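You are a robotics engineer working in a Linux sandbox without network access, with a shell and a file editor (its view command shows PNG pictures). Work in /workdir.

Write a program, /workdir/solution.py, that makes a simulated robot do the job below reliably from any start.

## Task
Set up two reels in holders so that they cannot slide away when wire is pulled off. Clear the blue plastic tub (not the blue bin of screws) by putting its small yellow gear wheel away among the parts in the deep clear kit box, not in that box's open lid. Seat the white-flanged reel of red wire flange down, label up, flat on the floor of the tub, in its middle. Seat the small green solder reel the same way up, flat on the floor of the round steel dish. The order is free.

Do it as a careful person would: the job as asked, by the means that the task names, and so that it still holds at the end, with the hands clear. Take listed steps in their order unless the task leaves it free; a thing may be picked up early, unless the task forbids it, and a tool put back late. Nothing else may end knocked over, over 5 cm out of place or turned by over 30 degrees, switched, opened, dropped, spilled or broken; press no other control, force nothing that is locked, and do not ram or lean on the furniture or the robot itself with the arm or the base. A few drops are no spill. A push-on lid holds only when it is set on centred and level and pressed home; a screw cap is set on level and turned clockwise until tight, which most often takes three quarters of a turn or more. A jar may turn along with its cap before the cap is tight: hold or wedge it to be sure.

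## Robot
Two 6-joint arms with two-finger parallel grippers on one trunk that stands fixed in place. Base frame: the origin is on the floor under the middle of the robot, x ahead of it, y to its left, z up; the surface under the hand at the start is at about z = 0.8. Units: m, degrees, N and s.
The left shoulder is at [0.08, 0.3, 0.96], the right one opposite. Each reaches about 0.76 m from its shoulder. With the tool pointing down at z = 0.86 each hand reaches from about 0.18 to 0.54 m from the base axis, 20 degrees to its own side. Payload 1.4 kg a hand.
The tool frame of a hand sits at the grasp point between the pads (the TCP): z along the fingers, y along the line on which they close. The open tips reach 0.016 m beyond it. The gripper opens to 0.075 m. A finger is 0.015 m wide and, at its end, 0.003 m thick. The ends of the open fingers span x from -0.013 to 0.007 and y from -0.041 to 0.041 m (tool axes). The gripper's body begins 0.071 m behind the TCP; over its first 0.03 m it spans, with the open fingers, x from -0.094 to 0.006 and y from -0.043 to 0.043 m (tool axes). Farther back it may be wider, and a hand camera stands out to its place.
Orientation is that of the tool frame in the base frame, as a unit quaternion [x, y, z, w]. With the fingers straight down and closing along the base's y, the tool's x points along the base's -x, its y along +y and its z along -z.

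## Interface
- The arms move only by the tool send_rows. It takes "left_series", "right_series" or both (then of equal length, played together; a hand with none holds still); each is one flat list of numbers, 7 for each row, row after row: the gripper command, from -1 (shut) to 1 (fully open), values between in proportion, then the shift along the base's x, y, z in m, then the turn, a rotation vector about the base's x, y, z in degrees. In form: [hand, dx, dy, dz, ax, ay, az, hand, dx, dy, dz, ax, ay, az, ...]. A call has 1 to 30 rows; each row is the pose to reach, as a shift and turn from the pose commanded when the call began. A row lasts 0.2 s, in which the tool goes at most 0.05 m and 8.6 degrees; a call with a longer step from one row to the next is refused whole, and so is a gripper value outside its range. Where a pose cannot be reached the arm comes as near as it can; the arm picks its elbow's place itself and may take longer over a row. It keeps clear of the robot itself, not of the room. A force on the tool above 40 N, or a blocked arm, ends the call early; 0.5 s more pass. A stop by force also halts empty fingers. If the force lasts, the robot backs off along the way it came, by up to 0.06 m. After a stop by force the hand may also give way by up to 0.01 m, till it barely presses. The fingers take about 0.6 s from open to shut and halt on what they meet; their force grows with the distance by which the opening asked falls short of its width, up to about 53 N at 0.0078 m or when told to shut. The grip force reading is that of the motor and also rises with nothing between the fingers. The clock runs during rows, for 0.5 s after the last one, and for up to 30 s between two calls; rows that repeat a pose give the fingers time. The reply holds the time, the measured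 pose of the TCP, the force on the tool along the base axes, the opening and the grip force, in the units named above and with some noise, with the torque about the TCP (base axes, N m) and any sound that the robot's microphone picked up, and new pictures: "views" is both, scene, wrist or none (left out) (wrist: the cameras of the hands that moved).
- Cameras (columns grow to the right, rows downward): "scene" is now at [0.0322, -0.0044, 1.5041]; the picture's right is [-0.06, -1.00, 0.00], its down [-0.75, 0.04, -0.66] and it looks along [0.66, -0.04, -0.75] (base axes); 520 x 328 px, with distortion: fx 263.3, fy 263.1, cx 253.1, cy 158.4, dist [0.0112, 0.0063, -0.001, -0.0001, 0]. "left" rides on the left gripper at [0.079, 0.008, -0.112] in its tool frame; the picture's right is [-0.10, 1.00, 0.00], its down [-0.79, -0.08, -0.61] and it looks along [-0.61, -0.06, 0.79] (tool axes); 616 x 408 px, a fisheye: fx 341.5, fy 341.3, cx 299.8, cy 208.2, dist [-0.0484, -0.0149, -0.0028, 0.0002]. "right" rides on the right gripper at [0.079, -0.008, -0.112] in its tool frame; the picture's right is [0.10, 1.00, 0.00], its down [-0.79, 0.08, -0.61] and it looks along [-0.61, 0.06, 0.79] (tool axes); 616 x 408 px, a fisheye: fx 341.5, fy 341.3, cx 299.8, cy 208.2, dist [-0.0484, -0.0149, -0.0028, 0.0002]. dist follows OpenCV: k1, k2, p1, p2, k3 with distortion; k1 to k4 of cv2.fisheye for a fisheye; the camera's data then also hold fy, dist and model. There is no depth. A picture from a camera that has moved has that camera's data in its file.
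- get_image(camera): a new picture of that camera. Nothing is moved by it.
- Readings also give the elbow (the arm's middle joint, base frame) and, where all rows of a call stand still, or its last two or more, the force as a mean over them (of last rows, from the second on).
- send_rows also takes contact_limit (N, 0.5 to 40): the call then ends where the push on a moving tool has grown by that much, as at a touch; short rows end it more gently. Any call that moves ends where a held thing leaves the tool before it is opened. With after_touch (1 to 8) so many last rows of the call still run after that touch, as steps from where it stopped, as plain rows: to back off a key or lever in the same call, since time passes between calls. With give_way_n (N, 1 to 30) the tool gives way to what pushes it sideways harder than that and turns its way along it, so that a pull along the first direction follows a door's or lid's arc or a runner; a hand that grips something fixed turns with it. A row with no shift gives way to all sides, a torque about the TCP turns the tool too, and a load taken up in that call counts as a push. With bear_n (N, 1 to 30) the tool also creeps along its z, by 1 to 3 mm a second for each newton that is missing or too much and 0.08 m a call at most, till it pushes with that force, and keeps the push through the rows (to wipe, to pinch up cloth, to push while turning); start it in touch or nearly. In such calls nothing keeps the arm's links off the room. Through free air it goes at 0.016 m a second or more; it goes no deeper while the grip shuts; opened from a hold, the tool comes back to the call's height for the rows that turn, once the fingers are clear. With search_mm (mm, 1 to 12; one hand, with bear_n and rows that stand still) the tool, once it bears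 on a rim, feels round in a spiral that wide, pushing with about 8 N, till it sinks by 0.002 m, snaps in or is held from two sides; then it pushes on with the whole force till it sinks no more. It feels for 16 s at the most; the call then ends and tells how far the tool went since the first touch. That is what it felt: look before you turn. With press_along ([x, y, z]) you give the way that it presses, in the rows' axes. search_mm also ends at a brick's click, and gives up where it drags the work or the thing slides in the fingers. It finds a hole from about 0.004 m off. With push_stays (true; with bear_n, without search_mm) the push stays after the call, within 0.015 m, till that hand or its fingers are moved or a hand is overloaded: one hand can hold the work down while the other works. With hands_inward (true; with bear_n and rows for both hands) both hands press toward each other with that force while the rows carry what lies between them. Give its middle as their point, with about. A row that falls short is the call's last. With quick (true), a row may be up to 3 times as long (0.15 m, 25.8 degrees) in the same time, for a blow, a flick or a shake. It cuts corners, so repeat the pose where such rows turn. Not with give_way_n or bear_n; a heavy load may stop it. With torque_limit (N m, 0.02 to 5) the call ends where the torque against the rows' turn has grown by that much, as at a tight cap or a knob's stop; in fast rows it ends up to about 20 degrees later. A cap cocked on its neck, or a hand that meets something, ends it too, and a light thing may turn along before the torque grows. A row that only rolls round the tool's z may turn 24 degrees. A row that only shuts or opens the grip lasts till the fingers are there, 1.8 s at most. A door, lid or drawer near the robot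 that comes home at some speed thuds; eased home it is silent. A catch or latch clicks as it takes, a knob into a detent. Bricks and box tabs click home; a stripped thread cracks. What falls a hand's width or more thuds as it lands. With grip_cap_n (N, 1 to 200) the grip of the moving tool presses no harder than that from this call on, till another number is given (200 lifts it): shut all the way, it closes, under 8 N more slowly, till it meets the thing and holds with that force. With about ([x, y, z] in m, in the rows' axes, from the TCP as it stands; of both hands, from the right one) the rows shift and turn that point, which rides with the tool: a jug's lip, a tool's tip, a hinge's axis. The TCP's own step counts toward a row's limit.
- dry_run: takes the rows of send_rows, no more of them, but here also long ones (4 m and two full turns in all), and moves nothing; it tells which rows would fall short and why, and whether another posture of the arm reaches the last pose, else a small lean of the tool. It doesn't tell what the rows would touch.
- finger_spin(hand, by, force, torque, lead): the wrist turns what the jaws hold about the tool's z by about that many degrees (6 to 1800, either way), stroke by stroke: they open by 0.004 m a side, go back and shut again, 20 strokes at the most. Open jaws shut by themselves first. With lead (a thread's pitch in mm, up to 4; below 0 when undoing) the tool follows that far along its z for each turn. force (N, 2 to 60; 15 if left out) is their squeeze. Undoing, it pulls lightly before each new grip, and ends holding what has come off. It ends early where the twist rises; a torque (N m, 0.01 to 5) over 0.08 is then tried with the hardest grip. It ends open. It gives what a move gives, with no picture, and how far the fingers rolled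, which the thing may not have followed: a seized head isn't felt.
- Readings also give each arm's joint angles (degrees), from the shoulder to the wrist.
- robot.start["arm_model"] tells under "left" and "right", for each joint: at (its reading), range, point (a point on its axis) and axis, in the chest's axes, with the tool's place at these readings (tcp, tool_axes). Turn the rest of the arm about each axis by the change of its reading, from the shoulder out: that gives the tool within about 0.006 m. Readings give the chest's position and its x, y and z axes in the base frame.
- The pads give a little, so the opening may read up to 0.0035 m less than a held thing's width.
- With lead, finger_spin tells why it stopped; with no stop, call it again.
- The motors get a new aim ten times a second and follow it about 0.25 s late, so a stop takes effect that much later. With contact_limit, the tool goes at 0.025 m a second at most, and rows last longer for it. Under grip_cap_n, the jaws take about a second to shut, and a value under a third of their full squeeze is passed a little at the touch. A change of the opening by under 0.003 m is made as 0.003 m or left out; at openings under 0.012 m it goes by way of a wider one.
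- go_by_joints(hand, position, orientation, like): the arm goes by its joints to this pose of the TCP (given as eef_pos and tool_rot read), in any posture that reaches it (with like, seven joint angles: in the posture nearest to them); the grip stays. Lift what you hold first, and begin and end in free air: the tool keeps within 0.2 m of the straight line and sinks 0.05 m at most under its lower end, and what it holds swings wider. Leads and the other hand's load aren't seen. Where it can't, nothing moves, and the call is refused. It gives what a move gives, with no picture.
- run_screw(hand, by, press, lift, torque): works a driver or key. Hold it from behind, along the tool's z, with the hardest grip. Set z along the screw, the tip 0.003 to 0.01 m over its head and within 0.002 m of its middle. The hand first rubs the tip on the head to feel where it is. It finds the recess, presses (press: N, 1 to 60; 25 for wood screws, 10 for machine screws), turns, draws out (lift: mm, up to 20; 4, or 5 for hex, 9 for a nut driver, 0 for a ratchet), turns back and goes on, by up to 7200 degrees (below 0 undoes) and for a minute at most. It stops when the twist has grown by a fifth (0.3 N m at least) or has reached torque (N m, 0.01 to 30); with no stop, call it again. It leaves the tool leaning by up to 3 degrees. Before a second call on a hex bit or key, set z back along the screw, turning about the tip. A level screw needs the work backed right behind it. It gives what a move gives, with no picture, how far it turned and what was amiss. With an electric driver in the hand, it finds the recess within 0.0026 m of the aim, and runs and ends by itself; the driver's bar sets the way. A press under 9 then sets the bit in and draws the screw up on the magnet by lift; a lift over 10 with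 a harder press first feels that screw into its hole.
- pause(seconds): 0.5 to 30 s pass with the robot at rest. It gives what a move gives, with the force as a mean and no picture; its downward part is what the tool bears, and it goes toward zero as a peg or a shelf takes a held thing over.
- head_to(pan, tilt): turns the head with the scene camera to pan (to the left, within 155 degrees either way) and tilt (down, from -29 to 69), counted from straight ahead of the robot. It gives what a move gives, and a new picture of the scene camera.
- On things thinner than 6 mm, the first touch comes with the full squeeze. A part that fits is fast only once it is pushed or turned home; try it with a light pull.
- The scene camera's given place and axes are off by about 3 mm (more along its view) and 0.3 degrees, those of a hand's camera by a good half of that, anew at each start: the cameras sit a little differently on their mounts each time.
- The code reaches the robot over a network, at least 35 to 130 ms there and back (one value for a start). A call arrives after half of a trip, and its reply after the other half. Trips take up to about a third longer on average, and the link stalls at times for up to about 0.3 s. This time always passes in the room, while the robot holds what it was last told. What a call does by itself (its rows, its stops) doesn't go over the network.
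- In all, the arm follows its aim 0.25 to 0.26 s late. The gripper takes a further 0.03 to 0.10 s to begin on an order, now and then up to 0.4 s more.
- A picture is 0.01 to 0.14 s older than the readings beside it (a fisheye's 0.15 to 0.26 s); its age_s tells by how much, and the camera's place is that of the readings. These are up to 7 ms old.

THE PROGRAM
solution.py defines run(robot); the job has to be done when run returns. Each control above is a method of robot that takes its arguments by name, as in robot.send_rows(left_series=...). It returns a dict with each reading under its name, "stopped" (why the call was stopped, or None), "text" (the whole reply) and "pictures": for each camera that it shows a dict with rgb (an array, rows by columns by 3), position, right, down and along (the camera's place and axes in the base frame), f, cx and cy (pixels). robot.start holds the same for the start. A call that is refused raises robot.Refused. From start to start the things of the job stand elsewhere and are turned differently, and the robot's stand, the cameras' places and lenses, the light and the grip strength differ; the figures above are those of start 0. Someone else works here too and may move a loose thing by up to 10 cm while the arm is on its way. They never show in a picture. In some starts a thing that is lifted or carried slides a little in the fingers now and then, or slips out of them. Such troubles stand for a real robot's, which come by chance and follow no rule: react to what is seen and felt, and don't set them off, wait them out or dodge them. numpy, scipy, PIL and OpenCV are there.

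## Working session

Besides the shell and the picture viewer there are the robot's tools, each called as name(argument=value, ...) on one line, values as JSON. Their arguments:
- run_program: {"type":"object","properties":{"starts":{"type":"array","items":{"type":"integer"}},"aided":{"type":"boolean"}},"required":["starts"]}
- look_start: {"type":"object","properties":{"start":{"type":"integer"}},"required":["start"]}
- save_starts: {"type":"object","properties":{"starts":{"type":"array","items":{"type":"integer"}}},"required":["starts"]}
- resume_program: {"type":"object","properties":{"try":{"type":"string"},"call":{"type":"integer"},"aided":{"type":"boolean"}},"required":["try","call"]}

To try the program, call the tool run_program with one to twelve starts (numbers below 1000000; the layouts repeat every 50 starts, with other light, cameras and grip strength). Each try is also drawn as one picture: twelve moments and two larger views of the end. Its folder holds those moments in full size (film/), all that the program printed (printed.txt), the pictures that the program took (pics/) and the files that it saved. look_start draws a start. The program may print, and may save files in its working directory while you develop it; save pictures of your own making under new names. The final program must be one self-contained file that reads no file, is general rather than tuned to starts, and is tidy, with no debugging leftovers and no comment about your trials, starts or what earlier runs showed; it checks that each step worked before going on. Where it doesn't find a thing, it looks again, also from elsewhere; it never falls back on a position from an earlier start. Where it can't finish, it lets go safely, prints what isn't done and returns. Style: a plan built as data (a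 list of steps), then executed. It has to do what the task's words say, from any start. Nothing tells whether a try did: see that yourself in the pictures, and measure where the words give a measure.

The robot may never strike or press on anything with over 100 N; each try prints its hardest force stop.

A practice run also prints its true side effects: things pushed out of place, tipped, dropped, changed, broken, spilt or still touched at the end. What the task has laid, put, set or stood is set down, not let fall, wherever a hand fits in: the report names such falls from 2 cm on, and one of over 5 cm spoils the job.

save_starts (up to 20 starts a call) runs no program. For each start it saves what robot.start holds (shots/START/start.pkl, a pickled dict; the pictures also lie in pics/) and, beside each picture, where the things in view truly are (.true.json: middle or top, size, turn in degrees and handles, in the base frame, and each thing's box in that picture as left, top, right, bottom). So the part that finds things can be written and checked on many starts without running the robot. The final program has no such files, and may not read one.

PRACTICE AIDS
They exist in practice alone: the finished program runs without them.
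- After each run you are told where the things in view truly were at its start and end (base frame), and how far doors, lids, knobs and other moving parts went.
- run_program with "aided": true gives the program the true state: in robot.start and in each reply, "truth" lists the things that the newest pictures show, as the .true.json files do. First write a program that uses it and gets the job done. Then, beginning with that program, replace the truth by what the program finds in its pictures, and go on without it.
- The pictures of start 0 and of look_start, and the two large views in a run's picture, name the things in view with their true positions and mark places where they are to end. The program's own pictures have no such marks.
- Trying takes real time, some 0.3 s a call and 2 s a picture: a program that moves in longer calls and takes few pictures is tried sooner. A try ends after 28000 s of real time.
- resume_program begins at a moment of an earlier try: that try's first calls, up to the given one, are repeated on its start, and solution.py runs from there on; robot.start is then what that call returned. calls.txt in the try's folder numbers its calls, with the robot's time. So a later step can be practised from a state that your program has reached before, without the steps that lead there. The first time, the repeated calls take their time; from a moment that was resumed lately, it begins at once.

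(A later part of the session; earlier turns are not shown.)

```bash
cd /workdir; cat sol/2_vision.py
```

```text
# -------------------------------------------------------------------- vision

# How much of a colour a pixel has (for edges), and whether it is of that colour (for areas).
TONES = {
    "red": lambda r, g, b: r - (g + b) / 2,
    "pink": lambda r, g, b: r - (g + b) / 2,
    "orange": lambda r, g, b: r - b,
    "green": lambda r, g, b: 2.5 * (g - (r + b) / 2) - (r + g + b) / 20,
    "blue": lambda r, g, b: b - r,
    "sky": lambda r, g, b: (g + b) / 2 - r,
    "navy": lambda r, g, b: b - (r + g) / 2,
    "yellow": lambda r, g, b: (r + g) / 2 - b,
    "dark": lambda r, g, b: -(r + g + b) / 6,
    "hole": lambda r, g, b: -(r + g + b) / 6,
}
COLOURS = {
    "red": lambda r, g, b, v: ramp((r - np.maximum(g, b) - abs(g - b)) / v, 0.15, 0.45),
    "orange": lambda r, g, b, v: ramp(np.minimum(r - g, 1.5 * (g - b)) / v, 0.08, 0.25),
    "green": lambda r, g, b, v: ramp((g - np.maximum(r, b)) / v, 0.03, 0.12),
    "blue": lambda r, g, b, v: ramp(np.minimum(b - r, 3 * (g - r)) / v, 0.1, 0.25) * ramp((b - g) / v, 0.55, 0.4),
    "sky": lambda r, g, b, v: ramp(np.minimum(g - r, 2 * (b - g)), 0.1, 0.2),
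    "navy": lambda r, g, b, v: ramp((b - np.maximum(r, g)) / v, 0.15, 0.4),
    "yellow": lambda r, g, b, v: ramp((np.minimum(r, g) - b - abs(r - g)) / v, 0.08, 0.25),
    "dark": lambda r, g, b, v: ramp(v, 0.6, 0.4),
}
FAR_TO_NEAR = (16, 12, 8, 4, 2, 2)      # how many pixels away edges are looked for, round by round


class View:
    """A picture, balanced so that the table is white, and the camera that took it."""

    def __init__(self, picture):
        u, _, vt = np.linalg.svd(np.array([picture["right"], picture["down"], picture["along"]], float).T)
        self.axes = u @ vt
        self.eye = np.asarray(picture["position"], float)
        self.focal = picture["f"]
        self.lens = np.array([[picture["f"], 0, picture["cx"]],
                              [0, picture.get("fy", picture["f"]), picture["cy"]], [0, 0, 1.0]])
        self.dist = np.asarray(picture.get("dist", np.zeros(5)), float)
        self.fisheye = picture.get("model") == "fisheye"
        rgb = cv2.GaussianBlur(picture["rgb"].astype(np.float32), (0, 0), 0.9 if self.fisheye else 0.5)
        some = rgb[::4, ::4].reshape(-1, 3)
        light = some.mean(axis=1)
        low, high = np.percentile(light, [60, 92])
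        self.rgb = rgb / np.median(some[(light >= low) & (light <= high)], axis=0)
        self.grey = self.rgb.mean(axis=2)
        self.open = np.zeros(self.grey.shape, np.float32)
        self.open[2:-2, 2:-2] = 1
        if self.fisheye:
            rows, columns = np.indices(self.grey.shape)
            self.open[np.hypot(columns - picture["cx"], rows - picture["cy"]) > 0.92 * self.focal] = 0
        self.layers = {}

    def project(self, points):
        x, y, z = ((np.reshape(points, (-1, 3)) - self.eye) @ self.axes).T
        k = self.dist
        if self.fisheye:
            r = np.hypot(x, y) + 1e-12
            angle = np.minimum(np.arctan2(r, z), 1.45)
            scale = angle * np.polyval([k[3], k[2], k[1], k[0], 1], angle ** 2) / r
            x, y = x * scale, y * scale
        else:
            x, y = x / np.maximum(z, 0.01), y / np.maximum(z, 0.01)
            r2 = np.minimum(x * x + y * y, 3.0)
            scale = np.polyval([k[4], k[1], k[0], 1], r2)
            x, y = (x * scale + 2 * k[2] * x * y + k[3] * (r2 + 2 * x * x),
                    y * scale + 2 * k[3] * x * y + k[2] * (r2 + 2 * y * y))
        return np.c_[x, y] * np.diag(self.lens)[:2] + self.lens[:2, 2]

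    def rays(self, pixels):
        undistort = cv2.fisheye.undistortPoints if self.fisheye else cv2.undistortPoints
        flat = undistort(np.reshape(pixels, (-1, 1, 2)).astype(float), self.lens, self.dist)[:, 0]
        return unit(np.c_[flat, np.ones(len(flat))]) @ self.axes.T

    def on_level(self, ray, z):
        """Where a ray meets the level z."""
        return self.eye + ray * (z - self.eye[2]) / min(ray[2], -0.05)

    def tone(self, colour):
        if colour not in TONES:
            return np.zeros_like(self.grey)
        if ("tone", colour) not in self.layers:
            self.layers["tone", colour] = TONES[colour](*cv2.split(self.rgb))
        return self.layers["tone", colour]

    def share(self, colour):
        if colour not in self.layers:
            self.layers[colour] = COLOURS[colour](*cv2.split(self.rgb), self.grey + 0.08).astype(np.float32)
        return self.layers[colour]

    def hide(self, parts, margin=4):
        """Leave out of all fits what these convex parts cover."""
        for points in parts:
            points = np.vstack([points, (points + np.roll(points, 1, axis=0)) / 2])
            outline = cv2.convexHull(np.clip(self.project(points), -2000, 2000).astype(np.int32))
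            cv2.fillConvexPoly(self.open, outline, 0)
            cv2.polylines(self.open, [outline], True, 0, max(1, 2 * margin))

    def without(self, parts, margin=1):
        """The same view with some parts hidden."""
        view = copy(self)
        view.open = self.open.copy()
        view.hide(parts, margin if self.fisheye else 0)
        return view

    def into(self, holder):
        """The same view with the near walls of a holder hidden."""
        if not holder or holder.kind not in RIMS:
            return self
        corners, eye = RIMS[holder.kind], holder.local(self.eye)
        walls = [np.array(ends) for ends in zip(corners, np.roll(corners, 1, axis=0))]
        return self.without([holder.world(np.vstack([wall, wall * [0.93, 0.93, 1], wall * [1, 1, 0]])) for wall in walls
                             if (eye - wall.mean(axis=0))[:2] @ wall.mean(axis=0)[:2] > 0])


def sample(layer, pixels):
    """Values of a picture layer at an array of pixel places."""
    pixels = np.asarray(pixels, np.float32)
    grid = pixels if pixels.ndim == 3 else pixels[None]
    return cv2.remap(layer, grid, None, cv2.INTER_LINEAR).reshape(pixels.shape[:-1])


class Outline:
    """How a thing would look from a camera: the outlines of its parts, the farthest first."""

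    def __init__(self, view, thing):
        self.view = view
        self.axes = swing(UP, unit(thing.middle - view.eye))
        self.parts = []
        placed = [(colour, thing.world(points)) for colour, points in thing.kind.parts]
        for colour, points in sorted(placed, key=lambda p: -np.linalg.norm(p[1].mean(axis=0) - view.eye)):
            flat = self.flatten(points)
            order = cv2.convexHull((flat * 1000).astype(np.float32), returnPoints=False)[:, 0]
            self.parts.append((colour, points[order], flat[order]))

    def flatten(self, points):
        seen = (points - self.view.eye) @ self.axes
        return seen[:, :2] / np.maximum(seen[:, 2:], 0.005)

    def raise_(self, flat):
        return self.view.eye + np.c_[flat, np.ones(len(flat))] @ self.axes.T

    def owner(self, flat):
        """Number of the part that shows at each place, or -1."""
        owner = np.full(len(flat), -1)
        for number, (_, _, corners) in enumerate(self.parts):
            side = np.roll(corners, -1, axis=0) - corners
            outward = np.c_[side[:, 1], -side[:, 0]]
            owner[(flat @ outward.T <= (corners * outward).sum(axis=1)).all(axis=1)] = number
        return owner

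    def colour_of(self, owner):
        return np.array([part[0] for part in self.parts] + ["table"])[owner]

    def patch(self, colour, count=18):
        """Rays on and around the parts of a colour: points, pixels, the colour due at each."""
        corners = np.vstack([part[2] for part in self.parts if part[0] == colour][-1 if colour == "hole" else 0:])
        low, high = corners.min(axis=0), corners.max(axis=0)
        margin = 0.15 * (high - low) + 1.5 / self.view.focal
        flat = np.stack(np.meshgrid(*np.linspace(low - margin, high + margin, count).T), axis=-1).reshape(-1, 2)
        points = self.raise_(flat)
        return points, self.view.project(points), self.colour_of(self.owner(flat))

    def borders(self):
        """Points on the borders that show, their outward normals in the picture, the colours on both sides."""
        pixel = 1 / self.view.focal
        for number, (colour, points, flat) in enumerate(self.parts):
            side = np.roll(flat, -1, axis=0) - flat
            run = np.r_[0, np.cumsum(np.linalg.norm(side, axis=1) + 1e-9)]
            count = int(np.clip(run[-1] / pixel / 2, 12, 110))
            along = (np.arange(count) + 0.5) * run[-1] / count
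            k = np.searchsorted(run, along) - 1
            share = ((along - run[k]) / (run[k + 1] - run[k]))[:, None]
            places = points[k] + share * (np.roll(points, -1, axis=0)[k] - points[k])
            here, outward = self.flatten(places), unit(np.c_[side[k, 1], -side[k, 0]])
            beyond = self.owner(here + outward * pixel)
            shows = (self.owner(here - outward * pixel * 0.3) == number) & (beyond < number)
            ahead = self.view.project(self.raise_(here + unit(side[k]) * pixel)) - self.view.project(places)
            normals = unit(np.c_[ahead[:, 1], -ahead[:, 0]])
            others = self.colour_of(beyond)
            for other in sorted(set(others[shows])):
                chosen = shows & (others == other)
                yield places[chosen], normals[chosen], colour, other


def likeness(view, thing):
    """How well the picture shows the thing's colours where they are due, from 0 to 1."""
    outline, scores = Outline(view, thing), []
    for colour in thing.kind.marks:
        _, pixels, due = outline.patch(colour)
        free = sample(view.open, pixels) > 0.99
        on, off = free & (due == colour), free & (due != colour) & (due != "inside")
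        if on.sum() < max(3, 0.25 * (due == colour).sum()) or not off.any():
            if not scores and not thing.kind.period:
                return 0.0
        elif colour != "hole":
            has = sample(view.share(colour), pixels)
            scores.append(max(0.0, has[on].mean() - has[off].mean()))
        elif thing.lean < 45 and thing.up @ unit(view.eye - thing.top) > 0.2:    # else the bore is lit or unseen
            grey = sample(view.grey, pixels)
            scores.append(ramp(grey[on].mean() / (grey[off].mean() + 0.01), 1.0, 0.55))
    scores = sorted(scores or [0.0])[-3:]
    return float((np.mean(scores) + 2 * scores[0]) / 3)


def find_edges(view, thing, reach):
    """Match border points of a thing to edges within reach (pixels): points, normals, edges, weights."""
    steps = np.arange(-reach - 1, reach + 1.01, 0.5)
    found = []
    for points, normals, inner, outer in Outline(view, thing).borders():
        coloured = inner in TONES or outer in TONES
        if (inner == outer and coloured) or (not coloured and reach > 2):
            continue
        pixels = view.project(points)
        lines = pixels[:, None] + steps[:, None] * normals[:, None]
        if inner == "hole":
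            outer = "table"
        values = sample(view.tone(inner), lines) - sample(view.tone(outer), lines) if coloured \
            else sample(view.grey, lines)
        fall = (values[:, :-2] - values[:, 2:]) * (sample(view.open, lines)[:, 1:-1] > 0.99)
        fall = fall if coloured else abs(fall) / 2
        best = (fall * (1 - 0.4 * (steps[1:-1] / reach) ** 2))[:, 1:-1].argmax(axis=1) + 1
        before, peak, after = (fall[np.arange(len(best)), best + k] for k in (-1, 0, 1))
        offset = np.clip(0.5 * (before - after) / np.minimum(before - 2 * peak + after, -1e-6), -1, 1)
        weight = ramp(peak, 0.008, 0.04) * (peak >= np.maximum(before, after) - 0.002) * (before != 0) * (after != 0)
        keep = sample(view.open, pixels) > 0.99
        edges = pixels + (steps[best + 1] + 0.5 * offset)[:, None] * normals
        found.append((points[keep], normals[keep], edges[keep], weight[keep]))
    return [np.concatenate(column) for column in zip(*found)] if found else [np.zeros(0)] * 4


def edge_support(view, thing):
    """The share of a thing's borders that lie on edges of the picture."""
    points, normals, edges, weights = find_edges(view, thing, 2)
    if not len(weights):
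        return 0.0
    return float(np.mean(weights * np.exp(-0.5 * ((view.project(points) - edges) * normals).sum(axis=1) ** 2)))


def fit(view, start, reaches, lean=0.0, rise=0.0, slide=0.05, spin=20.0):
    """Move a thing till its borders lie on the picture's edges.

    lean and spin (degrees), rise and slide (m) tell how far it may be from where it starts.
    """
    doubt = np.maximum([slide, slide, rise, lean, lean, spin if start.kind.period else 0], 1e-6)
    pivot, change, thing = start.top, np.zeros(6), start

    def moved(by):
        rotation = turn(start.axes @ (by[3:] * doubt[3:]))
        return replace(start, foot=pivot + rotation @ (start.foot - pivot) + by[:3] * doubt[:3],
                       axes=rotation @ start.axes)

    for reach in reaches:
        points, normals, edges, weights = find_edges(view, thing, reach)
        if weights.sum() < 5:
            break
        local = thing.local(points)

        def misses(by):
            return ((view.project(moved(by).world(local)) - edges) * normals).sum(axis=1)

        slopes = np.array([(misses(change + 0.001 * e) - misses(change)) / 0.001 for e in np.eye(6)]).T
        for spread in (reach / 2, reach / 3, reach / 4):
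            miss = misses(change)
            trust = weights / (1 + (miss / max(spread, 0.5)) ** 2) / max(1.5, reach) ** 2
            change = change - np.linalg.solve(slopes.T @ (slopes * trust[:, None]) + np.eye(6),
                                              slopes.T @ (trust * miss) + change)
        thing = moved(change)
    return replace(thing, score=likeness(view, thing), support=edge_support(view, thing))


def blobs(view, colour, least):
    """Mean rays and solid angles of the patches of a colour."""
    mask = ((view.share(colour) > 0.5) & (view.open > 0)).astype(np.uint8)
    mask = cv2.morphologyEx(mask, cv2.MORPH_CLOSE, np.ones((3, 3), np.uint8))
    _, _, stats, centres = cv2.connectedComponentsWithStats(mask)
    return [(view.rays(centre)[0], area) for centre, area in zip(centres[1:], stats[1:, cv2.CC_STAT_AREA])
            if area >= least]


def on_bench(place):
    return 0.15 < place[0] < 0.95 and abs(place[1]) < 0.7


def put_on_blob(view, thing, ray, area):
    """Shift a thing sideways till its first mark lies on a blob; None if the sizes don't agree."""
    colour = thing.kind.marks[0]
    z = np.mean([thing.world(points)[:, 2].mean() for name, points in thing.kind.parts if name == colour])
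    goal = view.on_level(ray, z)
    if not on_bench(goal):
        return None
    behind = 0.03 * unit(at_height(ray, 0))     # the mark lies on the side that faces the camera
    thing = replace(thing, foot=thing.foot + at_height(goal - thing.middle, 0) + behind)
    for least_open in (0, 0.5, 0.5):
        points, pixels, due = Outline(view, thing).patch(colour)
        on = ((due == colour) | (due == "inside")) & (sample(view.open, pixels) >= least_open)
        if not on.any():
            return None
        thing = replace(thing, foot=thing.foot + goal - view.on_level(unit(points[on].mean(axis=0) - view.eye), z))
    due_area = on.mean() * cv2.contourArea(cv2.convexHull(pixels.astype(np.float32)))
    return thing if 0.2 < area / (due_area + 1) < 2.5 else None


def ring_votes(view, x, y, z, radius):
    """How well the picture, seen from above, shows a grey ring at the level z around each place of a grid."""
    pixels = view.project(np.stack([x, y, np.full(x.shape, z)], axis=-1)).reshape(*x.shape, 2)
    grey = sample(view.grey, pixels)
    grey -= cv2.GaussianBlur(grey, (0, 0), 2)       # soft shadows are no rings
    usable = sample(view.open * (1 - view.share("navy")), pixels)
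    slope = cv2.Sobel(grey, -1, 1, 0) + 1j * cv2.Sobel(grey, -1, 0, 1)
    ways = cv2.erode(usable, np.ones((5, 5))) * slope ** 2 / (abs(slope) ** 2 + 0.15 ** 2)
    near = np.arange(-40, 41) * (x[0, 1] - x[0, 0])
    place = near[None] + 1j * near[:, None] + 1e-9
    ring = np.exp(-0.5 * ((abs(place) - radius) / 0.0015) ** 2)
    ring = ring / ring.sum() * (place / abs(place)) ** 2
    return sum(cv2.filter2D(part(ways).astype(np.float32), -1, part(ring), borderType=cv2.BORDER_CONSTANT)
               for part in (np.real, np.imag))


def find_dish(view, around, span):
    """The dish where the picture best shows its rings, or None; from afar only its rim can be told."""
    offsets = np.arange(-span - 0.065, span + 0.065, 0.002)
    x, y = np.meshgrid(around[0] + offsets, around[1] + offsets)
    rings, levels = (DISH_RINGS, TABLE + np.linspace(-0.014, 0.014, 11)) if view.fisheye else (DISH_RINGS[:1], [TABLE])
    votes = np.array([np.mean([ring_votes(view, x, y, level + height, radius) for radius, height in rings], axis=0)
                      for level in levels])
    k, row, column = np.unravel_index(votes.argmax(), votes.shape)
    if votes.max() < DISH.sure:
        return None
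    return Thing(DISH, np.array([x[row, column], y[row, column], levels[k]]), score=float(votes.max()))


def guesses_of(view, kind, z, around, span):
    """Rough places for an upright thing with its foot at the level z, within a span around a place."""
    guesses = []
    for ray, area in blobs(view, kind.marks[0], 60 if view.fisheye else 8):
        turned = [put_on_blob(view, Thing(kind, UP * z, turn(UP * yaw)), ray, area)
                  for yaw in np.arange(0, kind.period or 1, 15)]
        turned = [replace(thing, score=likeness(view, thing)) for thing in turned
                  if thing and apart(thing.foot, around) < span]
        guesses += sorted(turned, key=lambda thing: -thing.score)[:1]
    return sorted(guesses, key=lambda thing: -thing.score)[:4]


def slid_onto(view, thing):
    """A thing shifted across the picture to where its first mark meets it best."""
    colour, centre = thing.kind.marks[0], view.project(thing.middle)[0]
    parts = [(name, view.project(points) - centre) for name, points, _ in Outline(view, thing).parts]
    half = int(min(1.2 * max(abs(pixels).max() for _, pixels in parts), 150))
    stencil = np.zeros((2 * half + 1, 2 * half + 1), np.float32)
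    for name, pixels in parts:
        cv2.fillConvexPoly(stencil, np.int32((pixels + half) * 16), float(name == colour), shift=4)
    window = cv2.getRectSubPix(view.tone(colour), (4 * half + 1, 4 * half + 1), tuple(centre))
    _, match, _, corner = cv2.minMaxLoc(cv2.matchTemplate(window, stencil, cv2.TM_CCOEFF_NORMED))
    middle = view.eye + view.rays(centre + corner - half)[0] * np.linalg.norm(thing.middle - view.eye)
    return replace(thing, foot=thing.foot + middle - thing.middle, score=match)


def fallen_guesses(view, kind, z, around, span):
    """Rough poses for a reel that leans or lies on its side at the level z, within a span around a place."""
    ups = [leaning(heading, lean) for lean, headings in ((22, 8), (45, 12), (68, 16), (90, 24))
           for heading in np.arange(0, 180 if lean == 90 else 360, 360 / headings)]
    guesses = []
    for ray, _ in sorted(blobs(view, kind.marks[0], 100), key=lambda blob: -blob[1])[:4]:
        if apart(view.on_level(ray, z + kind.size[2] / 2), around) < span:
            posed = [Thing(kind, view.on_level(ray, z + resting_height(kind, up)) - up * kind.size[2] / 2, swing(UP, up))
                     for up in ups]
            posed = [slid_onto(view, slid_onto(view, thing)) for thing in posed]
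            guesses += sorted(posed, key=lambda thing: -thing.score)[:8]
    return guesses


def label_shows(view, reel):
    """Whether a reel's top flange has a label: a patch on the green one, print on the white one."""
    length, _, height = reel.kind.size
    face = view.project(reel.world(np.vstack([cylinder(radius, height, count=90)
                                              for radius in np.arange(0.01, length / 2 - 0.0045, 0.001)])))
    free = sample(view.open, face) > 0.99
    if reel.kind is SOLDER:
        return np.mean(free & (sample(view.share("green"), face) < 0.3)) > 0.1
    strokes = cv2.morphologyEx(view.grey, cv2.MORPH_BLACKHAT, np.ones((9, 9)))
    return np.mean(free & (sample(strokes, face) > 0.035)) > 0.035


def refine(view, start, doubt=1.0):
    """Fit a thing to a view: upright to the head camera's, in any attitude to a hand camera's."""
    if view.fisheye:
        return fit(view, start, FAR_TO_NEAR, lean=4 * doubt, rise=0.006 * doubt)
    return fit(view, start, (4, 3, 2))


def head_on(view, reel):
    """Whether a reel is seen so nearly along its axis that one flange hides the rest."""
    return abs(reel.up @ unit(view.eye - reel.middle)) > 0.89


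def tracked(view, reel):
    """A reel fitted anew near its last place and in about its last attitude."""
    slid = slid_onto(view, slid_onto(view, reel))
    starts = [reel, slid, *shiftings(view, reel, 0.012)]
    if head_on(view, reel):
        found = [fit(view, start, FAR_TO_NEAR, lean=0.5, rise=0.006) for start in starts]
    else:
        found = [refine(view, start) for start in starts] + [refine(view, start, 2.5) for start in leanings(slid, 15)]
    return max(found, key=lambda thing: thing.support)


def matches(view, kind, z, around, span, last):
    """What may be a thing that rests on the level z, within a span around a place or where it last was."""
    known = [last] if last else []
    found = [refine(view, start) for start in guesses_of(view, kind, z, around, span) + known]
    if kind not in REELS or not view.fisheye:
        return found
    if not any(thing.support > 0.45 and thing.score > kind.sure for thing in found):
        found += [refine(view, start, 2.5) for start in fallen_guesses(view, kind, z, around, span) + known]
    return [thing for thing in found if thing.support > 0.35]


def best_of(things):
    """The best of the matches that are good enough, or None."""
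    return max((thing for thing in things if thing.score >= thing.kind.sure),
               key=lambda thing: thing.score * (thing.support + 0.05), default=None)


def hidden(view, thing):
    """Whether most of a thing's top is out of sight."""
    rim = thing.world(cylinder(thing.kind.size[0] / 2, thing.kind.size[2]))
    return sample(view.open, view.project(rim)).mean() < 0.6


def shiftings(view, thing, by):
    """A thing shifted to all sides in the picture."""
    return [replace(thing, foot=thing.foot + view.axes @ [x, y, 0]) for x in (-by, 0, by) for y in (-by, 0, by) if x or y]


def leanings(thing, angle):
    """A thing leant about its top to all sides."""
    rotations = [turn(angle * np.array([np.cos(a), np.sin(a), 0])) for a in np.arange(6) * np.pi / 3]
    return [replace(thing, foot=thing.top + r @ (thing.foot - thing.top), axes=r @ thing.axes) for r in rotations]


def litter(view, places):
    """How surely something other than the bare table shows at places."""
    vivid = (view.rgb.max(axis=2) - view.rgb.min(axis=2)) / (view.grey + 0.08)
    other = np.maximum(ramp(vivid, 0.15, 0.3), ramp(view.grey, 0.6, 0.45)) * view.open
    return sample(other.astype(np.float32), view.project(places).reshape(*places.shape[:2], 2))
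```

```bash
cd /workdir; cat sol/3_arm.py
```

```text
# ---------------------------------------------------------------------- arms

OPEN = 0.075        # widest opening of a gripper
TIPS = np.array([0.0, 0.0, 0.017])
HUB = (0, 0, 0.01)
LOW_THINGS = 0.032  # height allowed for whatever else lies on the bench
STICTION = 0.032    # most that a command may run ahead of the tool before the joints give
BEARING = {"bear_n": 2, "press_along": [0, 0, -1]}


class Stuck(Exception):
    """A step can't go on the way it was begun."""


class Moved(Stuck):
    """A thing is no longer where the hand was going."""


def tool_axes(heading, tilt, roll=0.0):
    """Tool axes with the fingers tilted from straight down toward a heading; takes arrays too."""
    angles = np.stack(np.broadcast_arrays(heading, 180 - np.asarray(tilt, float), roll), axis=-1)
    return Rotation.from_euler("ZYZ", angles, degrees=True).as_matrix()


def hand_points(gap):
    """Points on the fingers, body and camera of a hand, in the tool's axes."""
    sections = ((0.016, -0.005, 0.003), (0.008, -0.012, 0.005), (0, -0.018, 0.008), (-0.01, -0.028, 0.012),
                (-0.022, -0.04, 0.018), (-0.036, -0.055, 0.025), (-0.055, -0.075, 0.033))
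    fingers = [(x, side * (gap / 2 + y), z) for z, back, thick in sections for x in (back, back / 2, 0.006)
               for y in (0, thick) for side in (-1, 1)]
    body = [(x, y, z) for x in (-0.094, -0.044, 0.006) for y in (-0.055, 0, 0.055) for z in (-0.07, -0.1, -0.16)]
    camera = [(x, y, z) for x in (0.03, 0.05, 0.072, 0.099) for y in (-0.022, 0, 0.022) for z in (-0.107, -0.135)]
    return np.array(fingers + body + camera)


BACK = np.c_[tuple(grid([-0.118, -0.1], np.linspace(-0.055, 0.055, 6), [-0.07, -0.09]))]     # of the gripper's body
WRIST = np.vstack([cylinder(radius, -0.045, count=12) for radius in (0.03, 0.075)])          # its underside


class Terrain:
    """A map of how high the known things stand, and of where unknown ones lie."""
    STEP, CORNER, SHAPE = 0.002, np.array([0.0, -0.7]), (700, 500)

    def __init__(self, things, clutter=None):
        self.heights, self.grown = np.full(self.SHAPE, TABLE, np.float32), {}
        self.clutter = np.zeros(self.SHAPE, np.float32) if clutter is None else clutter
        for thing in things:
            own = np.zeros_like(self.heights)
            for points in thing.kind.solids:
                points = thing.world(points)
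                outline = cv2.convexHull(np.int32((points[:, :2] - self.CORNER) / self.STEP * 16))
                cv2.fillConvexPoly(own, outline, float(points[:, 2].max()), shift=4)
            self.heights = np.maximum(self.heights, own)

    @classmethod
    def clutter_in(cls, view):
        rows, columns = np.indices(cls.SHAPE) * cls.STEP
        places = np.stack([columns + cls.CORNER[0], rows + cls.CORNER[1], np.full(cls.SHAPE, TABLE + 0.012)], axis=-1)
        return cv2.blur(cv2.dilate(litter(view, places), np.ones((5, 5))), (7, 7))

    @classmethod
    def cells(cls, points):
        cells = np.rint((points[..., :2] - cls.CORNER) / cls.STEP).astype(int)
        return np.clip(cells[..., 1], 0, cls.SHAPE[0] - 1), np.clip(cells[..., 0], 0, cls.SHAPE[1] - 1)

    def room(self, points, margin):
        """How high points are above all that stands within a margin around them."""
        if margin not in self.grown:
            size = 2 * round(margin / self.STEP) + 1
            self.grown[margin] = cv2.dilate(self.heights, cv2.getStructuringElement(cv2.MORPH_ELLIPSE, (size, size)))
        return points[..., 2] - self.grown[margin][self.cells(points)]

    def screens(self, place, eyes):
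        """Whether something stands between a place and each of some eyes."""
        return (self.room(place + np.linspace(0, 1, 25)[:, None, None] * (eyes - place), 0.002) < 0).any(axis=0)

    def bareness(self, points):
        """How far points are from all things, seen from above."""
        bare = (self.heights < TABLE + 0.001) & (self.clutter < 0.2)
        return cv2.distanceTransform(bare.astype(np.uint8), cv2.DIST_L2, 3)[self.cells(points)] * self.STEP

    def risk(self, points):
        """How likely points are to be inside an unknown thing."""
        return self.clutter[self.cells(points)] * ramp(points[..., 2] - TABLE, LOW_THINGS + 0.005, 0.015)


class Arm:
    """What an arm can reach, from the robot's own model of it."""

    def __init__(self, model, chest):
        base, shoulder, _, elbow, wrist, hinge, roller = np.array(model["point"]) + chest
        tcp, axes = np.array(model["tcp"]) + chest, np.array(model["tool_axes"]).T
        self.base = at_height(base, shoulder[2])
        self.ahead = apart(base, shoulder)
        self.upper, self.fore = np.linalg.norm(elbow - shoulder), np.linalg.norm(wrist - elbow)
        self.most_nod = model["range"][4][1] - model["at"][4] + np.degrees(np.arccos(unit(wrist - elbow) @ axes[:, 2]))
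        self.hinge = np.array([(roller - tcp) @ axes[:, 0], 0, (hinge - tcp) @ axes[:, 2]])
        self.drop = np.linalg.norm(tcp + axes @ self.hinge - wrist)

    def heading(self, place):
        return float(np.degrees(np.arctan2(place[1] - self.base[1], place[0] - self.base[0])))

    def posture(self, place, axes):
        """For tool poses: the length that the arm has to spare, and its wrist's nod, side bend and roll in degrees."""
        def dip(way):
            return np.arctan2(-way[..., 2], (way * out).sum(axis=-1))

        hinge = place + axes @ self.hinge - self.base
        out = unit(hinge * [1, 1, 0])
        side, along = np.cross(UP, out), axes[..., 2]
        bend = (along * side).sum(axis=-1)
        wrist = hinge - self.drop * unit(along - bend[..., None] * side) - self.ahead * out
        span = np.linalg.norm(wrist, axis=-1)
        fold = np.arccos(np.clip((self.fore ** 2 + span ** 2 - self.upper ** 2) / (2 * self.fore * span), -1, 1))
        roll = np.arctan2((axes[..., 0] * side).sum(axis=-1), (axes[..., 1] * side).sum(axis=-1))
        return self.upper + self.fore - span, *np.degrees([dip(along) - dip(wrist) - fold, np.arcsin(bend), roll])

    def strain(self, place, axes):
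        """A cost for tool poses: under 1 where they are easy, over 10 where they are out of reach."""
        spare, nod, bend, roll = self.posture(place, axes)
        return (ramp(spare, 0.04, 0.012) + 3 * ramp(spare, 0.018, 0.008) + np.maximum(0, 0.008 - spare) * 3000
                + (bend / 40) ** 2 + 0.5 * (roll / 90) ** 2 + np.maximum(0, abs(roll) - 100)
                + np.maximum(0, abs(bend) - 65) + 2 * np.maximum(0, nod - self.most_nod + 8))


class Hand:
    """One arm with its gripper and camera. Poses are the readings, corrected by what the camera has seen."""

    def __init__(self, robot, side):
        self.robot, self.side, self.reading = robot, side, robot.start
        self.arm = Arm(robot.start["arm_model"][side], np.array(robot.start["chest position"]))
        self.skew = np.eye(3)   # true tool axes in those that are read
        self.offsets = []       # where the camera has seen the fingers, from where they are due
        self.opening = OPEN
        self.load = None        # the held thing, in the tool's axes
        self.parked = False
        self.blocked = []       # poses from which the hand could not go on
        view = View(robot.start["pictures"][side])
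        self.calibrate(view)
        self.camera = self.mount(view)

    @property
    def place(self):
        return np.array(self.reading[self.side + "_eef_pos"])

    @property
    def read_axes(self):
        return Rotation.from_quat(self.reading[self.side + "_tool_rot"]).as_matrix()

    @property
    def axes(self):
        return self.read_axes @ self.skew

    @property
    def gap(self):
        return self.reading[self.side + "_finger_gap"]

    @property
    def eye(self):
        return self.place + self.axes @ self.camera[0]

    @property
    def drift(self):
        """How far the soft joints let the tool stray outward while it touches down."""
        return 0.002 * unit((self.place - self.arm.base) * [1, 1, 0])

    @property
    def held(self):
        return replace(self.load, foot=self.place + self.axes @ self.load.foot, axes=self.axes @ self.load.axes)

    def hold(self, thing):
        self.load = replace(thing, foot=(thing.foot - self.place) @ self.axes, axes=self.axes.T @ thing.axes)

    def send(self, poses, **options):
        """Play rows of (shift, turn). True if they ran to their end."""
        grip = float(np.clip(2 * self.opening / OPEN - 1, -1, 1))
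        rows = [float(value) for shift, rotation in poses for value in (grip, *shift, *rotation)]
        try:
            self.reading = self.robot.send_rows(**{self.side + "_series": rows}, **options)
        except self.robot.Refused as refusal:
            raise Stuck(f"a move of the {self.side} arm was refused: {refusal}") from refusal
        self.parked = False
        if self.load and self.gap < 0.6 * self.load.kind.size[0]:
            name, self.load = self.load.kind.name, None
            raise Stuck(f"the {name} slipped out of the fingers")
        return not self.reading["stopped"]

    def rest(self, rows=1, **options):
        self.send([(np.zeros(3), np.zeros(3))] * rows, **options)

    def set_opening(self, opening):
        self.opening = opening
        self.rest(3)

    def axes_on_way(self, place, axes, shares):
        """The tool's axes at shares of the way to a pose; they keep to the side of the wrist's easy pose."""
        easy = tool_axes(self.arm.heading((self.place + place) / 2), 30)
        start, end = turn_between(easy, self.axes), turn_between(easy, axes)
        return turn(start + np.outer(shares, end - start)) @ easy

    def move(self, *places, axes, pace):
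        """Go smoothly through the places, turning to the axes on the way to the first. True if nothing stopped it."""
        points = np.array([self.place, *places])
        some = self.axes_on_way(places[0], axes, np.linspace(0, 1, 9))
        sweep = sum(np.linalg.norm(turn_between(a, b)) for a, b in zip(some, some[1:]))
        counts = np.ceil(np.linalg.norm(np.diff(points, axis=0), axis=1) / pace).astype(int) + 1
        counts[0] = max(counts[0], np.ceil(sweep / 3.8))
        legs = np.concatenate([leg + np.sin(np.arange(1, count + 1) / count * np.pi / 2) ** 2
                               for leg, count in enumerate(counts)])
        axes = self.axes_on_way(places[0], axes, np.minimum(legs, 1))
        places = self.within_reach(np.transpose([np.interp(legs, range(len(points)), xs) for xs in points.T]), axes)
        start, start_axes = self.place, self.axes
        for rows in (slice(first, first + 30) for first in range(0, len(legs), 30)):
            if not self.send(list(zip(places[rows] - start, turn_between(start_axes, axes[rows])))):
                return False
            start, start_axes = places[rows][-1], axes[rows][-1]
        return True

    def creep(self, place, axes, bearing=False):
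        """Keep to a straight line by short steps, each making up for the last. False where the tool is held back.

        The joints stick for a while when they turn back, so a stall counts as a touch only once the tool was under way.
        """
        start, way, length = self.place, unit(place - self.place), np.linalg.norm(place - self.place)
        upward = way[2] > 0.7
        stride, owed, allowed = 0.006, 0.0, STICTION * (2 if upward else 1)
        while (gone := (self.place - start) @ way) < length - 0.0015:
            step = min(stride, length - gone + 0.004 * upward)
            shift = (way * step + 0.6 * (start + way * gone - self.place)) * [1, 1, not bearing]
            rotation = 0.7 * turn_between(self.axes, axes)
            self.send([(shift, rotation / max(1, np.linalg.norm(rotation) / 4))], **(BEARING if bearing else {}))
            made = (self.place - start) @ way - gone
            stride, owed = (0.01, 0.0) if made > 0.7 * step else (0.006, owed + step - made)
            allowed = allowed if owed or upward else 0.014
            if owed > allowed:
                self.send([(-0.008 * way, np.zeros(3))])
                return False
        return True

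    def strain(self, place, axes):
        return self.arm.strain(place, axes @ self.skew.T)

    def wariness(self, places, axes):
        """A cost for tool poses that are like one from which the hand could not go on."""
        return sum(10 * ramp(np.linalg.norm(places - place, axis=-1), 0.1, 0.05) * ramp((axes * then).sum(axis=(1, 2)), 2.7, 3)
                   for place, then in self.blocked)

    def held_back(self, why):
        """Note that the hand can't go on from its pose; gives the trouble to raise."""
        self.blocked.append((self.place, self.axes))
        return Stuck(why)

    def within_reach(self, place, axes):
        """The place, drawn back toward the robot as far as is needed to reach it; takes arrays too."""
        for _ in range(8):
            spare, nod, _, _ = self.arm.posture(place, axes @ self.skew.T)
            short = np.maximum(0, np.maximum(0.01 - spare, 0.002 * (nod - self.arm.most_nod + 3)))
            place = place - short[..., None] * unit((place - self.arm.base) * [1, 1, 0])
        return place

    def settle(self, place, axes, within):
        """Line up with a pose nearby, then sink to it, till it is met within so much ahead, aside and up."""
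        place, aside, owed = self.within_reach(place, axes), unit(axes[:, 1] * [1, 1, 0]), np.zeros(3)
        for _ in range(7):
            miss = abs(np.array([np.cross(aside, UP), aside, UP]) @ (place - self.place))
            askew = np.linalg.norm(turn_between(self.axes, axes))
            if (miss < within).all() and askew < 1.2:
                return
            if self.place[2] > place[2] + within[2] and apart(place, self.place) < 0.005 and askew < 4:
                arrived = self.creep(place, axes)
            else:
                goal = at_height(place, max(place[2], self.place[2]))
                arrived = self.move(goal, axes=axes, pace=0.012)
                owed += goal - self.place
            if not arrived or np.linalg.norm(owed) > 1.5 * STICTION:
                self.move(self.place - owed / 2, axes=axes, pace=0.012)
                raise self.held_back(f"the {self.side} hand met something")

    def touch_down(self, most):
        """Sink by that much at most, till the hand or its load rests lightly on something."""
        self.rest(int(np.clip(4 + most / 0.0015, 4, 30)), **BEARING)

    def rise(self, z):
        """Go straight up to a height, or a little above it."""
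        if z > self.place[2]:
            self.creep(self.within_reach(at_height(self.place, z), self.axes), self.axes)

    def travel(self, place, axes, terrain):
        """Go to a pose over the top of all that stands between."""
        place, start = self.within_reach(place, axes), self.place
        points = hand_points(self.gap)
        if self.load:
            points = np.vstack([points, self.load.world(self.load.kind.solids[0])])
        shares = np.linspace(0, 1, 30)
        on_way = self.axes_on_way(place, axes, shares)
        swept = self.within_reach(np.linspace(start, place, 30), on_way)[:, None] + points @ on_way.transpose(0, 2, 1)
        room = np.minimum(terrain.room(swept, 0.016), swept[..., 2] - TABLE - LOW_THINGS).min(axis=1)
        needed = start[2] + (place[2] - start[2]) * shares + (0.011 if self.load else 0.025) - room
        for lift in np.arange(0, 0.2, 0.003):
            first, last = (max(z, min(start[2], place[2]) + lift) for z in (start[2], place[2]))
            if (first + (last - first) * shares >= needed).all():
                break
        if (start[2] - needed).min() < 0.02:
            self.rise(max(first, start[2] + 0.003))
        over = self.within_reach(at_height(place, last), axes)
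        arrived = self.move(over, place, axes=axes, pace=0.022 if self.load else 0.03)
        if not arrived or np.linalg.norm(place - self.place) > STICTION:
            raise self.held_back(f"the {self.side} hand met something on its way")

    def park(self, terrain):
        """Take the hand aside, where it is clear of the work and out of the head camera's way."""
        if not self.parked:
            outward = np.sign(self.arm.base[1])
            self.travel(self.arm.base + [0.2, 0.12 * outward, 0.06], tool_axes(20 * outward, 10), terrain)
            self.parked = True

    def hull(self):
        """Points around the hand and its wrist."""
        return self.place + np.vstack([hand_points(self.gap), block(0.1, 0.1, -0.26, at=(-0.044, 0))]) @ self.axes.T

    def calibrate(self, view):
        """Note where the camera sees the empty fingers."""
        tips = fit(view, Thing(finger_tips(self.gap), self.place, self.read_axes), (8, 5, 3, 2, 2), rise=0.002, slide=0.003)
        if tips.score > 0.4:
            self.offsets.append((tips.foot - self.place) @ self.read_axes)

    def mount(self, view):
        """The camera's place and axes in the tool's."""
        offset = np.median(self.offsets, axis=0) if self.offsets else 0
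        return (view.eye - self.place) @ self.read_axes - offset, self.read_axes.T @ view.axes

    def look(self):
        """A view from the hand's camera, with the hand itself left out."""
        self.rest(1)
        view = View(self.robot.get_image(camera=self.side)["pictures"][self.side])
        if not self.load and self.gap > 0.03 and len(self.offsets) < 9:
            self.calibrate(view)
        self.camera = self.mount(view)
        self.align(view).hide([self.place + points @ self.axes.T for points in hand_parts(self.gap)])
        return view

    def align(self, view):
        """Put the newest view where the hand's camera is now thought to be."""
        view.eye, view.axes = self.eye, self.axes @ self.camera[1]
        return view

    def level_by(self, thing):
        """Correct the tool's axes by a thing that stands upright; gives the thing as corrected."""
        righting = swing(thing.up, UP)
        skew = self.read_axes.T @ righting @ self.axes
        if np.linalg.norm(turn_between(np.eye(3), skew)) > 9:
            return thing
        self.skew = skew
        return replace(thing, foot=self.place + righting @ (thing.foot - self.place), axes=righting @ thing.axes)
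```

```bash
cd /workdir; sed -n 1,300p sol/4_job.py
```

```text
# --------------------------------------------------------------------- steps

@dataclass(frozen=True)
class Step:
    """Take a thing and set it down in a holder."""
    what: str
    kind: Kind
    holder: Kind
    spot: tuple         # where its foot is to be, in the holder's axes
    leeway: float       # how far from there it may end
    over: float         # how high above the spot it clears the holder
    pinch: float        # the height at which the fingers take it
    depth: float        # where that lies along the tool's z
    opening: float      # of the fingers around it
    flat: bool = True   # whether it goes down on a flat floor, or else among other things
    lean: float = 0.0   # of its axis as it is let go there

    def grasp(self, thing, axes):
        """Where the TCP is to be to take the thing with these tool axes; the tips stay above its foot."""
        place = thing.world([0, 0, self.pinch]) - axes @ [-0.002, 0, self.depth] + UP * 0.004 * (thing.lean > 40)
        tips = place + axes @ [0.0055, 0, 0.016]
        return place + thing.up * np.maximum(0, -thing.local(tips)[..., 2:])

    def release(self, holder, load, axes):
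        """Where the TCP is to be when the held thing rests on the spot."""
        return holder.world(self.spot) + UP * resting_height(self.kind, axes @ load.up)[..., None] - axes @ load.middle

    def levelled(self, axes, load):
        """Tool axes near the given ones in which the held thing has the lean that is due."""
        up = axes @ load.up
        return swing(up, leaning(np.degrees(np.arctan2(up[1], up[0])), self.lean)) @ axes if self.flat else axes

    def holds(self, thing, holder, doubt=0.0):
        """Whether a thing, as seen, is where this step is to bring it."""
        off = holder.local(thing.foot) - self.spot
        if not self.flat:
            return holder.covers(thing.foot, doubt - 0.012) and off[2] < 0.025
        return np.hypot(*off[:2]) < self.leeway + doubt and abs(off[2]) < 0.009 and thing.lean < 6


def pose_cost(hand, terrain, places, axes, gap, rise):
    """How awkward tool poses are, together with those that much above them."""
    points = places[:, None] + hand_points(gap) @ axes.transpose(0, 2, 1)
    bulk = places[:, None] + np.hstack([BACK @ axes.transpose(0, 2, 1), (axes @ hand.arm.hinge)[:, None] + WRIST])
    touching = np.maximum(0, -np.c_[terrain.room(points, 0.002), terrain.room(bulk, 0.03)].min(axis=1) - 0.001)
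    close = sum(ramp(terrain.room(points, margin), 0.008, -0.004).sum(axis=1) for margin in (0.006, 0.012, 0.02))
    return (hand.strain(places, axes) + hand.strain(places + UP * rise, axes) + hand.wariness(places, axes)
            + 1000 * touching + 0.05 * close + 0.3 * terrain.risk(points).sum(axis=1))


def best_release(hand, step, holder, load, terrain):
    """The cost and the tool axes of the best way to set a held thing down."""
    heading = hand.arm.heading(holder.world(step.spot))
    if step.flat:
        start = step.levelled(tool_axes(heading, 20), load)
        axes = turn(np.arange(-180, 180, 5)[:, None] * UP) @ start
        cost = 10 * (axes @ load.up @ turn(UP * heading)[:, 0]) ** 2     # a lying reel is best left crosswise
    else:
        axes = tool_axes(*grid(heading + np.arange(-60, 61, 10), np.arange(20, 71, 5), np.arange(-90, 91, 15)))
        cost = 6 * (1 - (axes @ load.up)[:, 2])
    cost = cost + pose_cost(hand, terrain, step.release(holder, load, axes), axes, step.opening, 0.7 * step.over)
    return cost.min(), axes[cost.argmin()]


def best_grasp(hand, step, thing, holder, terrain):
    """The cost and the tool axes of the best way to take a thing, with setting it down in mind."""
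    options = []
    for tilt in range(-60 if step.holder is BARE else 10, 61, 5):
        axes = swing(UP, thing.up) @ tool_axes(hand.arm.heading(thing.foot) + np.arange(-180, 180, 5), tilt)
        places = step.grasp(thing, axes)
        cost = (pose_cost(hand, terrain, places, axes, step.opening, 0.04) + ((abs(tilt) - 15) / 20) ** 2
                + (axes[:, 2, 1] / 0.25) ** 2 + ((1 + axes[:, 2, 2]) / 0.4) ** 2)
        if thing.kind in REELS or terrain.bareness(thing.foot) > 0:
            cost += 4 * terrain.screens(thing.middle, places + axes @ hand.camera[0])
        if not hand.parked:
            cost += 0.05 * np.linalg.norm(turn_between(hand.axes, axes), axis=1)
        best = cost.argmin()
        load = replace(thing, foot=(thing.foot - places[best]) @ axes[best], axes=axes[best].T @ thing.axes)
        later = best_release(hand, step, holder, load, terrain)[0] if step.flat else 0
        options.append((cost[best] + later, axes[best]))
    return cheapest(options)


def best_drag(hand, thing, terrain):
    """The cost and the tool axes of the best way to put the shut fingertips on top of a thing."""
    heading, tilt = grid(hand.arm.heading(thing.foot) + np.arange(-90, 91, 10), np.arange(10, 46, 5))
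    axes = tool_axes(heading, tilt)
    cost = pose_cost(hand, terrain, thing.world(HUB) - axes @ TIPS, axes, 0, 0.03) + ((tilt - 10) / 20) ** 2
    return cost.min(), axes[cost.argmin()]


def best_peek(hand, place, side, askance, distance, terrain):
    """The cost, the TCP and the tool axes of the best way to look at a place, so many degrees off one of its sides."""
    axes = tool_axes(*grid(np.arange(-180, 180, 15), np.arange(0, 61, 10), np.arange(-180, 180, 15)))
    eye, sight = hand.camera[0], hand.camera[1] @ unit([0, -0.25, 1])
    amiss = abs(np.degrees(np.arccos(np.clip(-axes @ sight @ side, -1, 1))) - askance)
    axes, amiss = axes[amiss < 16], amiss[amiss < 16]
    places = place - axes @ (eye + distance * sight)
    cost = pose_cost(hand, terrain, places, axes, OPEN, 0) + (amiss / 10) ** 2 + 3 * ramp((axes @ sight)[:, 2], -0.6, -0.2)
    return cost.min(), places[cost.argmin()], axes[cost.argmin()]


def cheapest(options):
    """The option with the least cost, which is its first item."""
    return min(options, key=lambda option: option[0])


class Bench:
    """What has been seen on the bench."""

    def __init__(self):
        self.things, self.clutter = {}, None

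    def __getitem__(self, kind):
        return self.things[kind]

    def terrain(self, without=None):
        return Terrain([thing for kind, thing in self.things.items() if kind is not without], self.clutter)

    def holder_at(self, place, margin=0.0):
        """The holder that stands at a place, if any."""
        return next((self[kind] for kind in FLOORS if kind in self.things and self[kind].covers(place, margin)), None)

    def beside_tub(self, thing, margin):
        """Whether a thing is the gear wheel and lies outside the tub, within a margin around it."""
        tub = self.things.get(TUB)
        return thing.kind is GEAR and tub and tub.covers(thing.foot, margin) and not tub.covers(thing.foot)

    def way_out(self, thing):
        """The shift that frees a gear wheel that lies too near a wall of the tub to be taken, or None."""
        if self.beside_tub(thing, 0.024):
            return 0.02 * unit(at_height(thing.foot - self[TUB].foot, 0))
        tub = self.holder_at(thing.foot)
        if thing.kind is GEAR and tub and tub.kind is TUB and not tub.covers(thing.foot, -0.028):
            return at_height(tub.foot - thing.foot, 0)
        return None

    def is_free(self, step):
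        """Whether no other thing is seen in a step's holder."""
        return not any(kind in LOOSE and kind is not step.kind and self[step.holder].covers(thing.foot)
                       for kind, thing in self.things.items() if step.holder in self.things)

    def bare_spot(self, near):
        """A place not far from another that is well within reach and clear of all things."""
        places = np.c_[tuple(grid(np.arange(0.35, 0.5, 0.01), np.arange(-0.3, 0.31, 0.01), [TABLE]))]
        worth = np.minimum(self.terrain().bareness(places), 0.1) - 0.1 * np.linalg.norm(places - near, axis=1)
        return Thing(BARE, places[worth.argmax()])

    def add(self, thing):
        """Enter a thing that the head may have taken for clutter."""
        self.things[thing.kind] = thing
        row, column = Terrain.cells(thing.middle)
        cv2.circle(self.clutter, (int(column), int(row)), int((thing.kind.size[0] / 2 + 0.035) / Terrain.STEP), 0, -1)

    def locate(self, view, kind, around, span, last=None):
        """The best match for a thing within a span around a place, or None."""
        if kind is DISH:
            return find_dish(view, around, span)
        if kind is BOX and view.fisheye and last:
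            box = refine(view, last)
            return box if box.score > 0.62 else best_of([box] + [refine(view, b) for b in shiftings(view, last, 0.012)])
        if kind in FIXTURES:
            return best_of(matches(view, kind, last.foot[2] if last else TABLE, around, span, last))
        solid = Terrain([self[fixed] for fixed in (SUPPLY, BOX) if fixed in self.things])
        found = [thing for thing in matches(view, kind, TABLE, around, span, last) if solid.room(thing.foot, 0) > -0.025]
        for holder in (self[fixed] for fixed in FLOORS if fixed in self.things):
            if holder.covers(around, span) and (holder.kind is not BOX or kind is GEAR):
                inside = matches(view.into(holder), kind, holder.foot[2] + FLOORS[holder.kind], holder.foot,
                                 max(holder.kind.size) / 2, last if last and holder.covers(last.middle) else None)
                inside = best_of([thing for thing in inside if holder.covers(thing.middle)])
                if inside:
                    found = [inside] + [thing for thing in found if not holder.covers(thing.middle, 0.01)]
        return best_of([thing for thing in found if apart(thing.foot, around) < span])

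    def scan(self, view, before):
        """Take from a view of the head camera the things that aren't known yet."""
        for kind in FIXTURES + LOOSE:
            if kind not in self.things:
                last = before.get(kind)
                thing = self.locate(view, kind, (0.3, 0.0, TABLE), 0.65 if kind in FIXTURES else 0.56, last)
                if thing:
                    self.things[kind] = thing
        if self.clutter is None:
            view.hide([thing.world(np.vstack([points, points * [1, 1, 0]]))
                       for thing in self.things.values() for points in thing.kind.solids], 2)
            self.clutter = Terrain.clutter_in(view)


class Job:
    """The robot at work."""
    HEAD_POSES = ((0, 54), (-25, 50), (25, 50), (0, 66))
    TOO_AWKWARD = 25
    TRIES = 5
    SHADE = 0.065       # how far behind it the tub may hide the gear wheel
    OVERLOOK = 0.022    # how high above a holder's rim a camera has to be to see what is in it

    def __init__(self, robot):
        self.robot, self.bench = robot, Bench()
        self.hands = [Hand(robot, side) for side in ("left", "right")]
        self.last_seen = {}
        self.origin = None      # the tool's pose in which the held thing was taken
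        self.lifted = set()     # the things that were picked up and not set down since

    # ---- looking

    def survey(self, needed):
        """Find the things with the head camera, from several head poses if those needed don't show."""
        self.clear_hands()
        self.last_seen.update(self.bench.things)
        self.bench = Bench()
        for pan, tilt in self.HEAD_POSES:
            view = View(self.robot.head_to(pan=pan, tilt=tilt)["pictures"]["scene"])
            view.hide([hand.hull() for hand in self.hands], 2)
            self.bench.scan(view, self.last_seen)
            if all(kind in self.bench.things for kind in needed):
                return

    def peek(self, place, sides, askance, distance):
        """Aim the better hand's camera at a place, so many degrees off one of some sides. Gives the hand."""
        terrain = self.bench.terrain()
        cost, tcp, axes, hand = cheapest((*best_peek(hand, place, side, askance, distance, terrain), hand)
                                         for hand in self.hands for side in sides)
        if cost > self.TOO_AWKWARD:
            raise Stuck("no hand can get a look")
        self.clear_hands(but=hand)
        hand.opening = OPEN
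        hand.travel(tcp, axes, terrain)
        return hand

    def search(self, kind):
        """Look for a thing with the hands' cameras: where it was seen, in the holders, all over the bench."""
        places = [things[kind].foot for things in (self.bench.things, self.last_seen) if kind in things]
        places += [self.bench[holder].foot for holder in FLOORS if holder in self.bench.things and kind in LOOSE]
        places += [(x, y, TABLE) for x in (0.38, 0.58) for y in (0, -0.28, 0.28)]
        for place in places:
            with suppress(Stuck):
                hand = self.peek(at_height(place, TABLE), [UP], 0 if kind is GEAR else 35, 0.26)
                view, holder = hand.look(), self.bench.holder_at(place)
                if holder and holder.kind is not kind:
                    self.see(hand, view, holder.kind)
                thing = self.bench.locate(hand.align(view), kind, place, 0.18)
                if thing:
                    return self.bench.add(thing)
        raise Stuck(f"the {kind.name} is nowhere to be seen")

    def find(self, *kinds):
        for kind in kinds:
            if kind not in self.bench.things:
                self.search(kind)

    def see(self, hand, view, kind, upright=False):
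        """Find a thing again in a hand's view; one that is known to stand upright tells how the tool truly lies."""
        last = self.bench[kind]
        thing = self.bench.locate(view, kind, last.foot, 0.14, last)
        if not thing:
            raise hand.held_back(f"the {kind.name} doesn't show in the {hand.side} hand's camera")
        if thing.up @ last.up < 0:
            thing = thing.flipped()
        self.bench.things[kind] = hand.level_by(thing) if upright or kind is TUB else thing
        return self.bench[kind]

    def see_fallen(self, view, kind, holder):
        """Follow a reel that leans or lies, and with it its holder, which may not show from low down."""
        last = self.bench[kind]
        reel = tracked(view.into(holder), last)
        if reel.support < 0.35:
            return head_on(view, last)      # a plain flange alone is hard to tell
        self.bench.things[kind] = reel
        if holder:
            self.bench.things[holder.kind] = replace(holder, foot=holder.foot + reel.middle - last.middle)
        return True

    def see_strayed(self, view, gear):
        """Follow a gear wheel on the bare bench, where its side shows too. False if it is neither seen nor shaded."""
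        start = replace(gear, kind=GEAR_SIDE)
        found = best_of([refine(view, guess) for guess in (start, slid_onto(view, start), *shiftings(view, start, 0.008))])
        if found and found.score > 0.55:
            self.bench.things[GEAR] = replace(found, kind=GEAR, axes=np.eye(3))
            return True
        return self.bench.beside_tub(gear, self.SHADE)

    def see_loose(self, hand, kind):
        """Look at a thing that lies on the bench or in a holder."""
        view, last = hand.look(), self.bench[kind]
        holder = self.bench.holder_at(last.middle, kind.size[0] / 2)
        if kind is GEAR and not self.bench.holder_at(last.foot) and self.see_strayed(view, last):
            return self.bench[kind]
        if kind in REELS and last.lean > 10 and self.see_fallen(view, kind, holder):
            return self.bench[kind]
        if holder:
            now = self.see(hand, view.without([last.world(kind.solids[0])]), holder.kind)
            view = hand.align(view)
            last = self.bench.things[kind] = replace(last, foot=last.foot + now.foot - holder.foot)
            if kind is GEAR and now.kind is TUB and hidden(view.into(now), last):
                return last
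        thing = self.see(hand, view, kind, upright=not holder and kind is not GEAR)
        if kind is GEAR or thing.lean < 3:
            self.bench.things[kind] = replace(thing, axes=np.eye(3))
```

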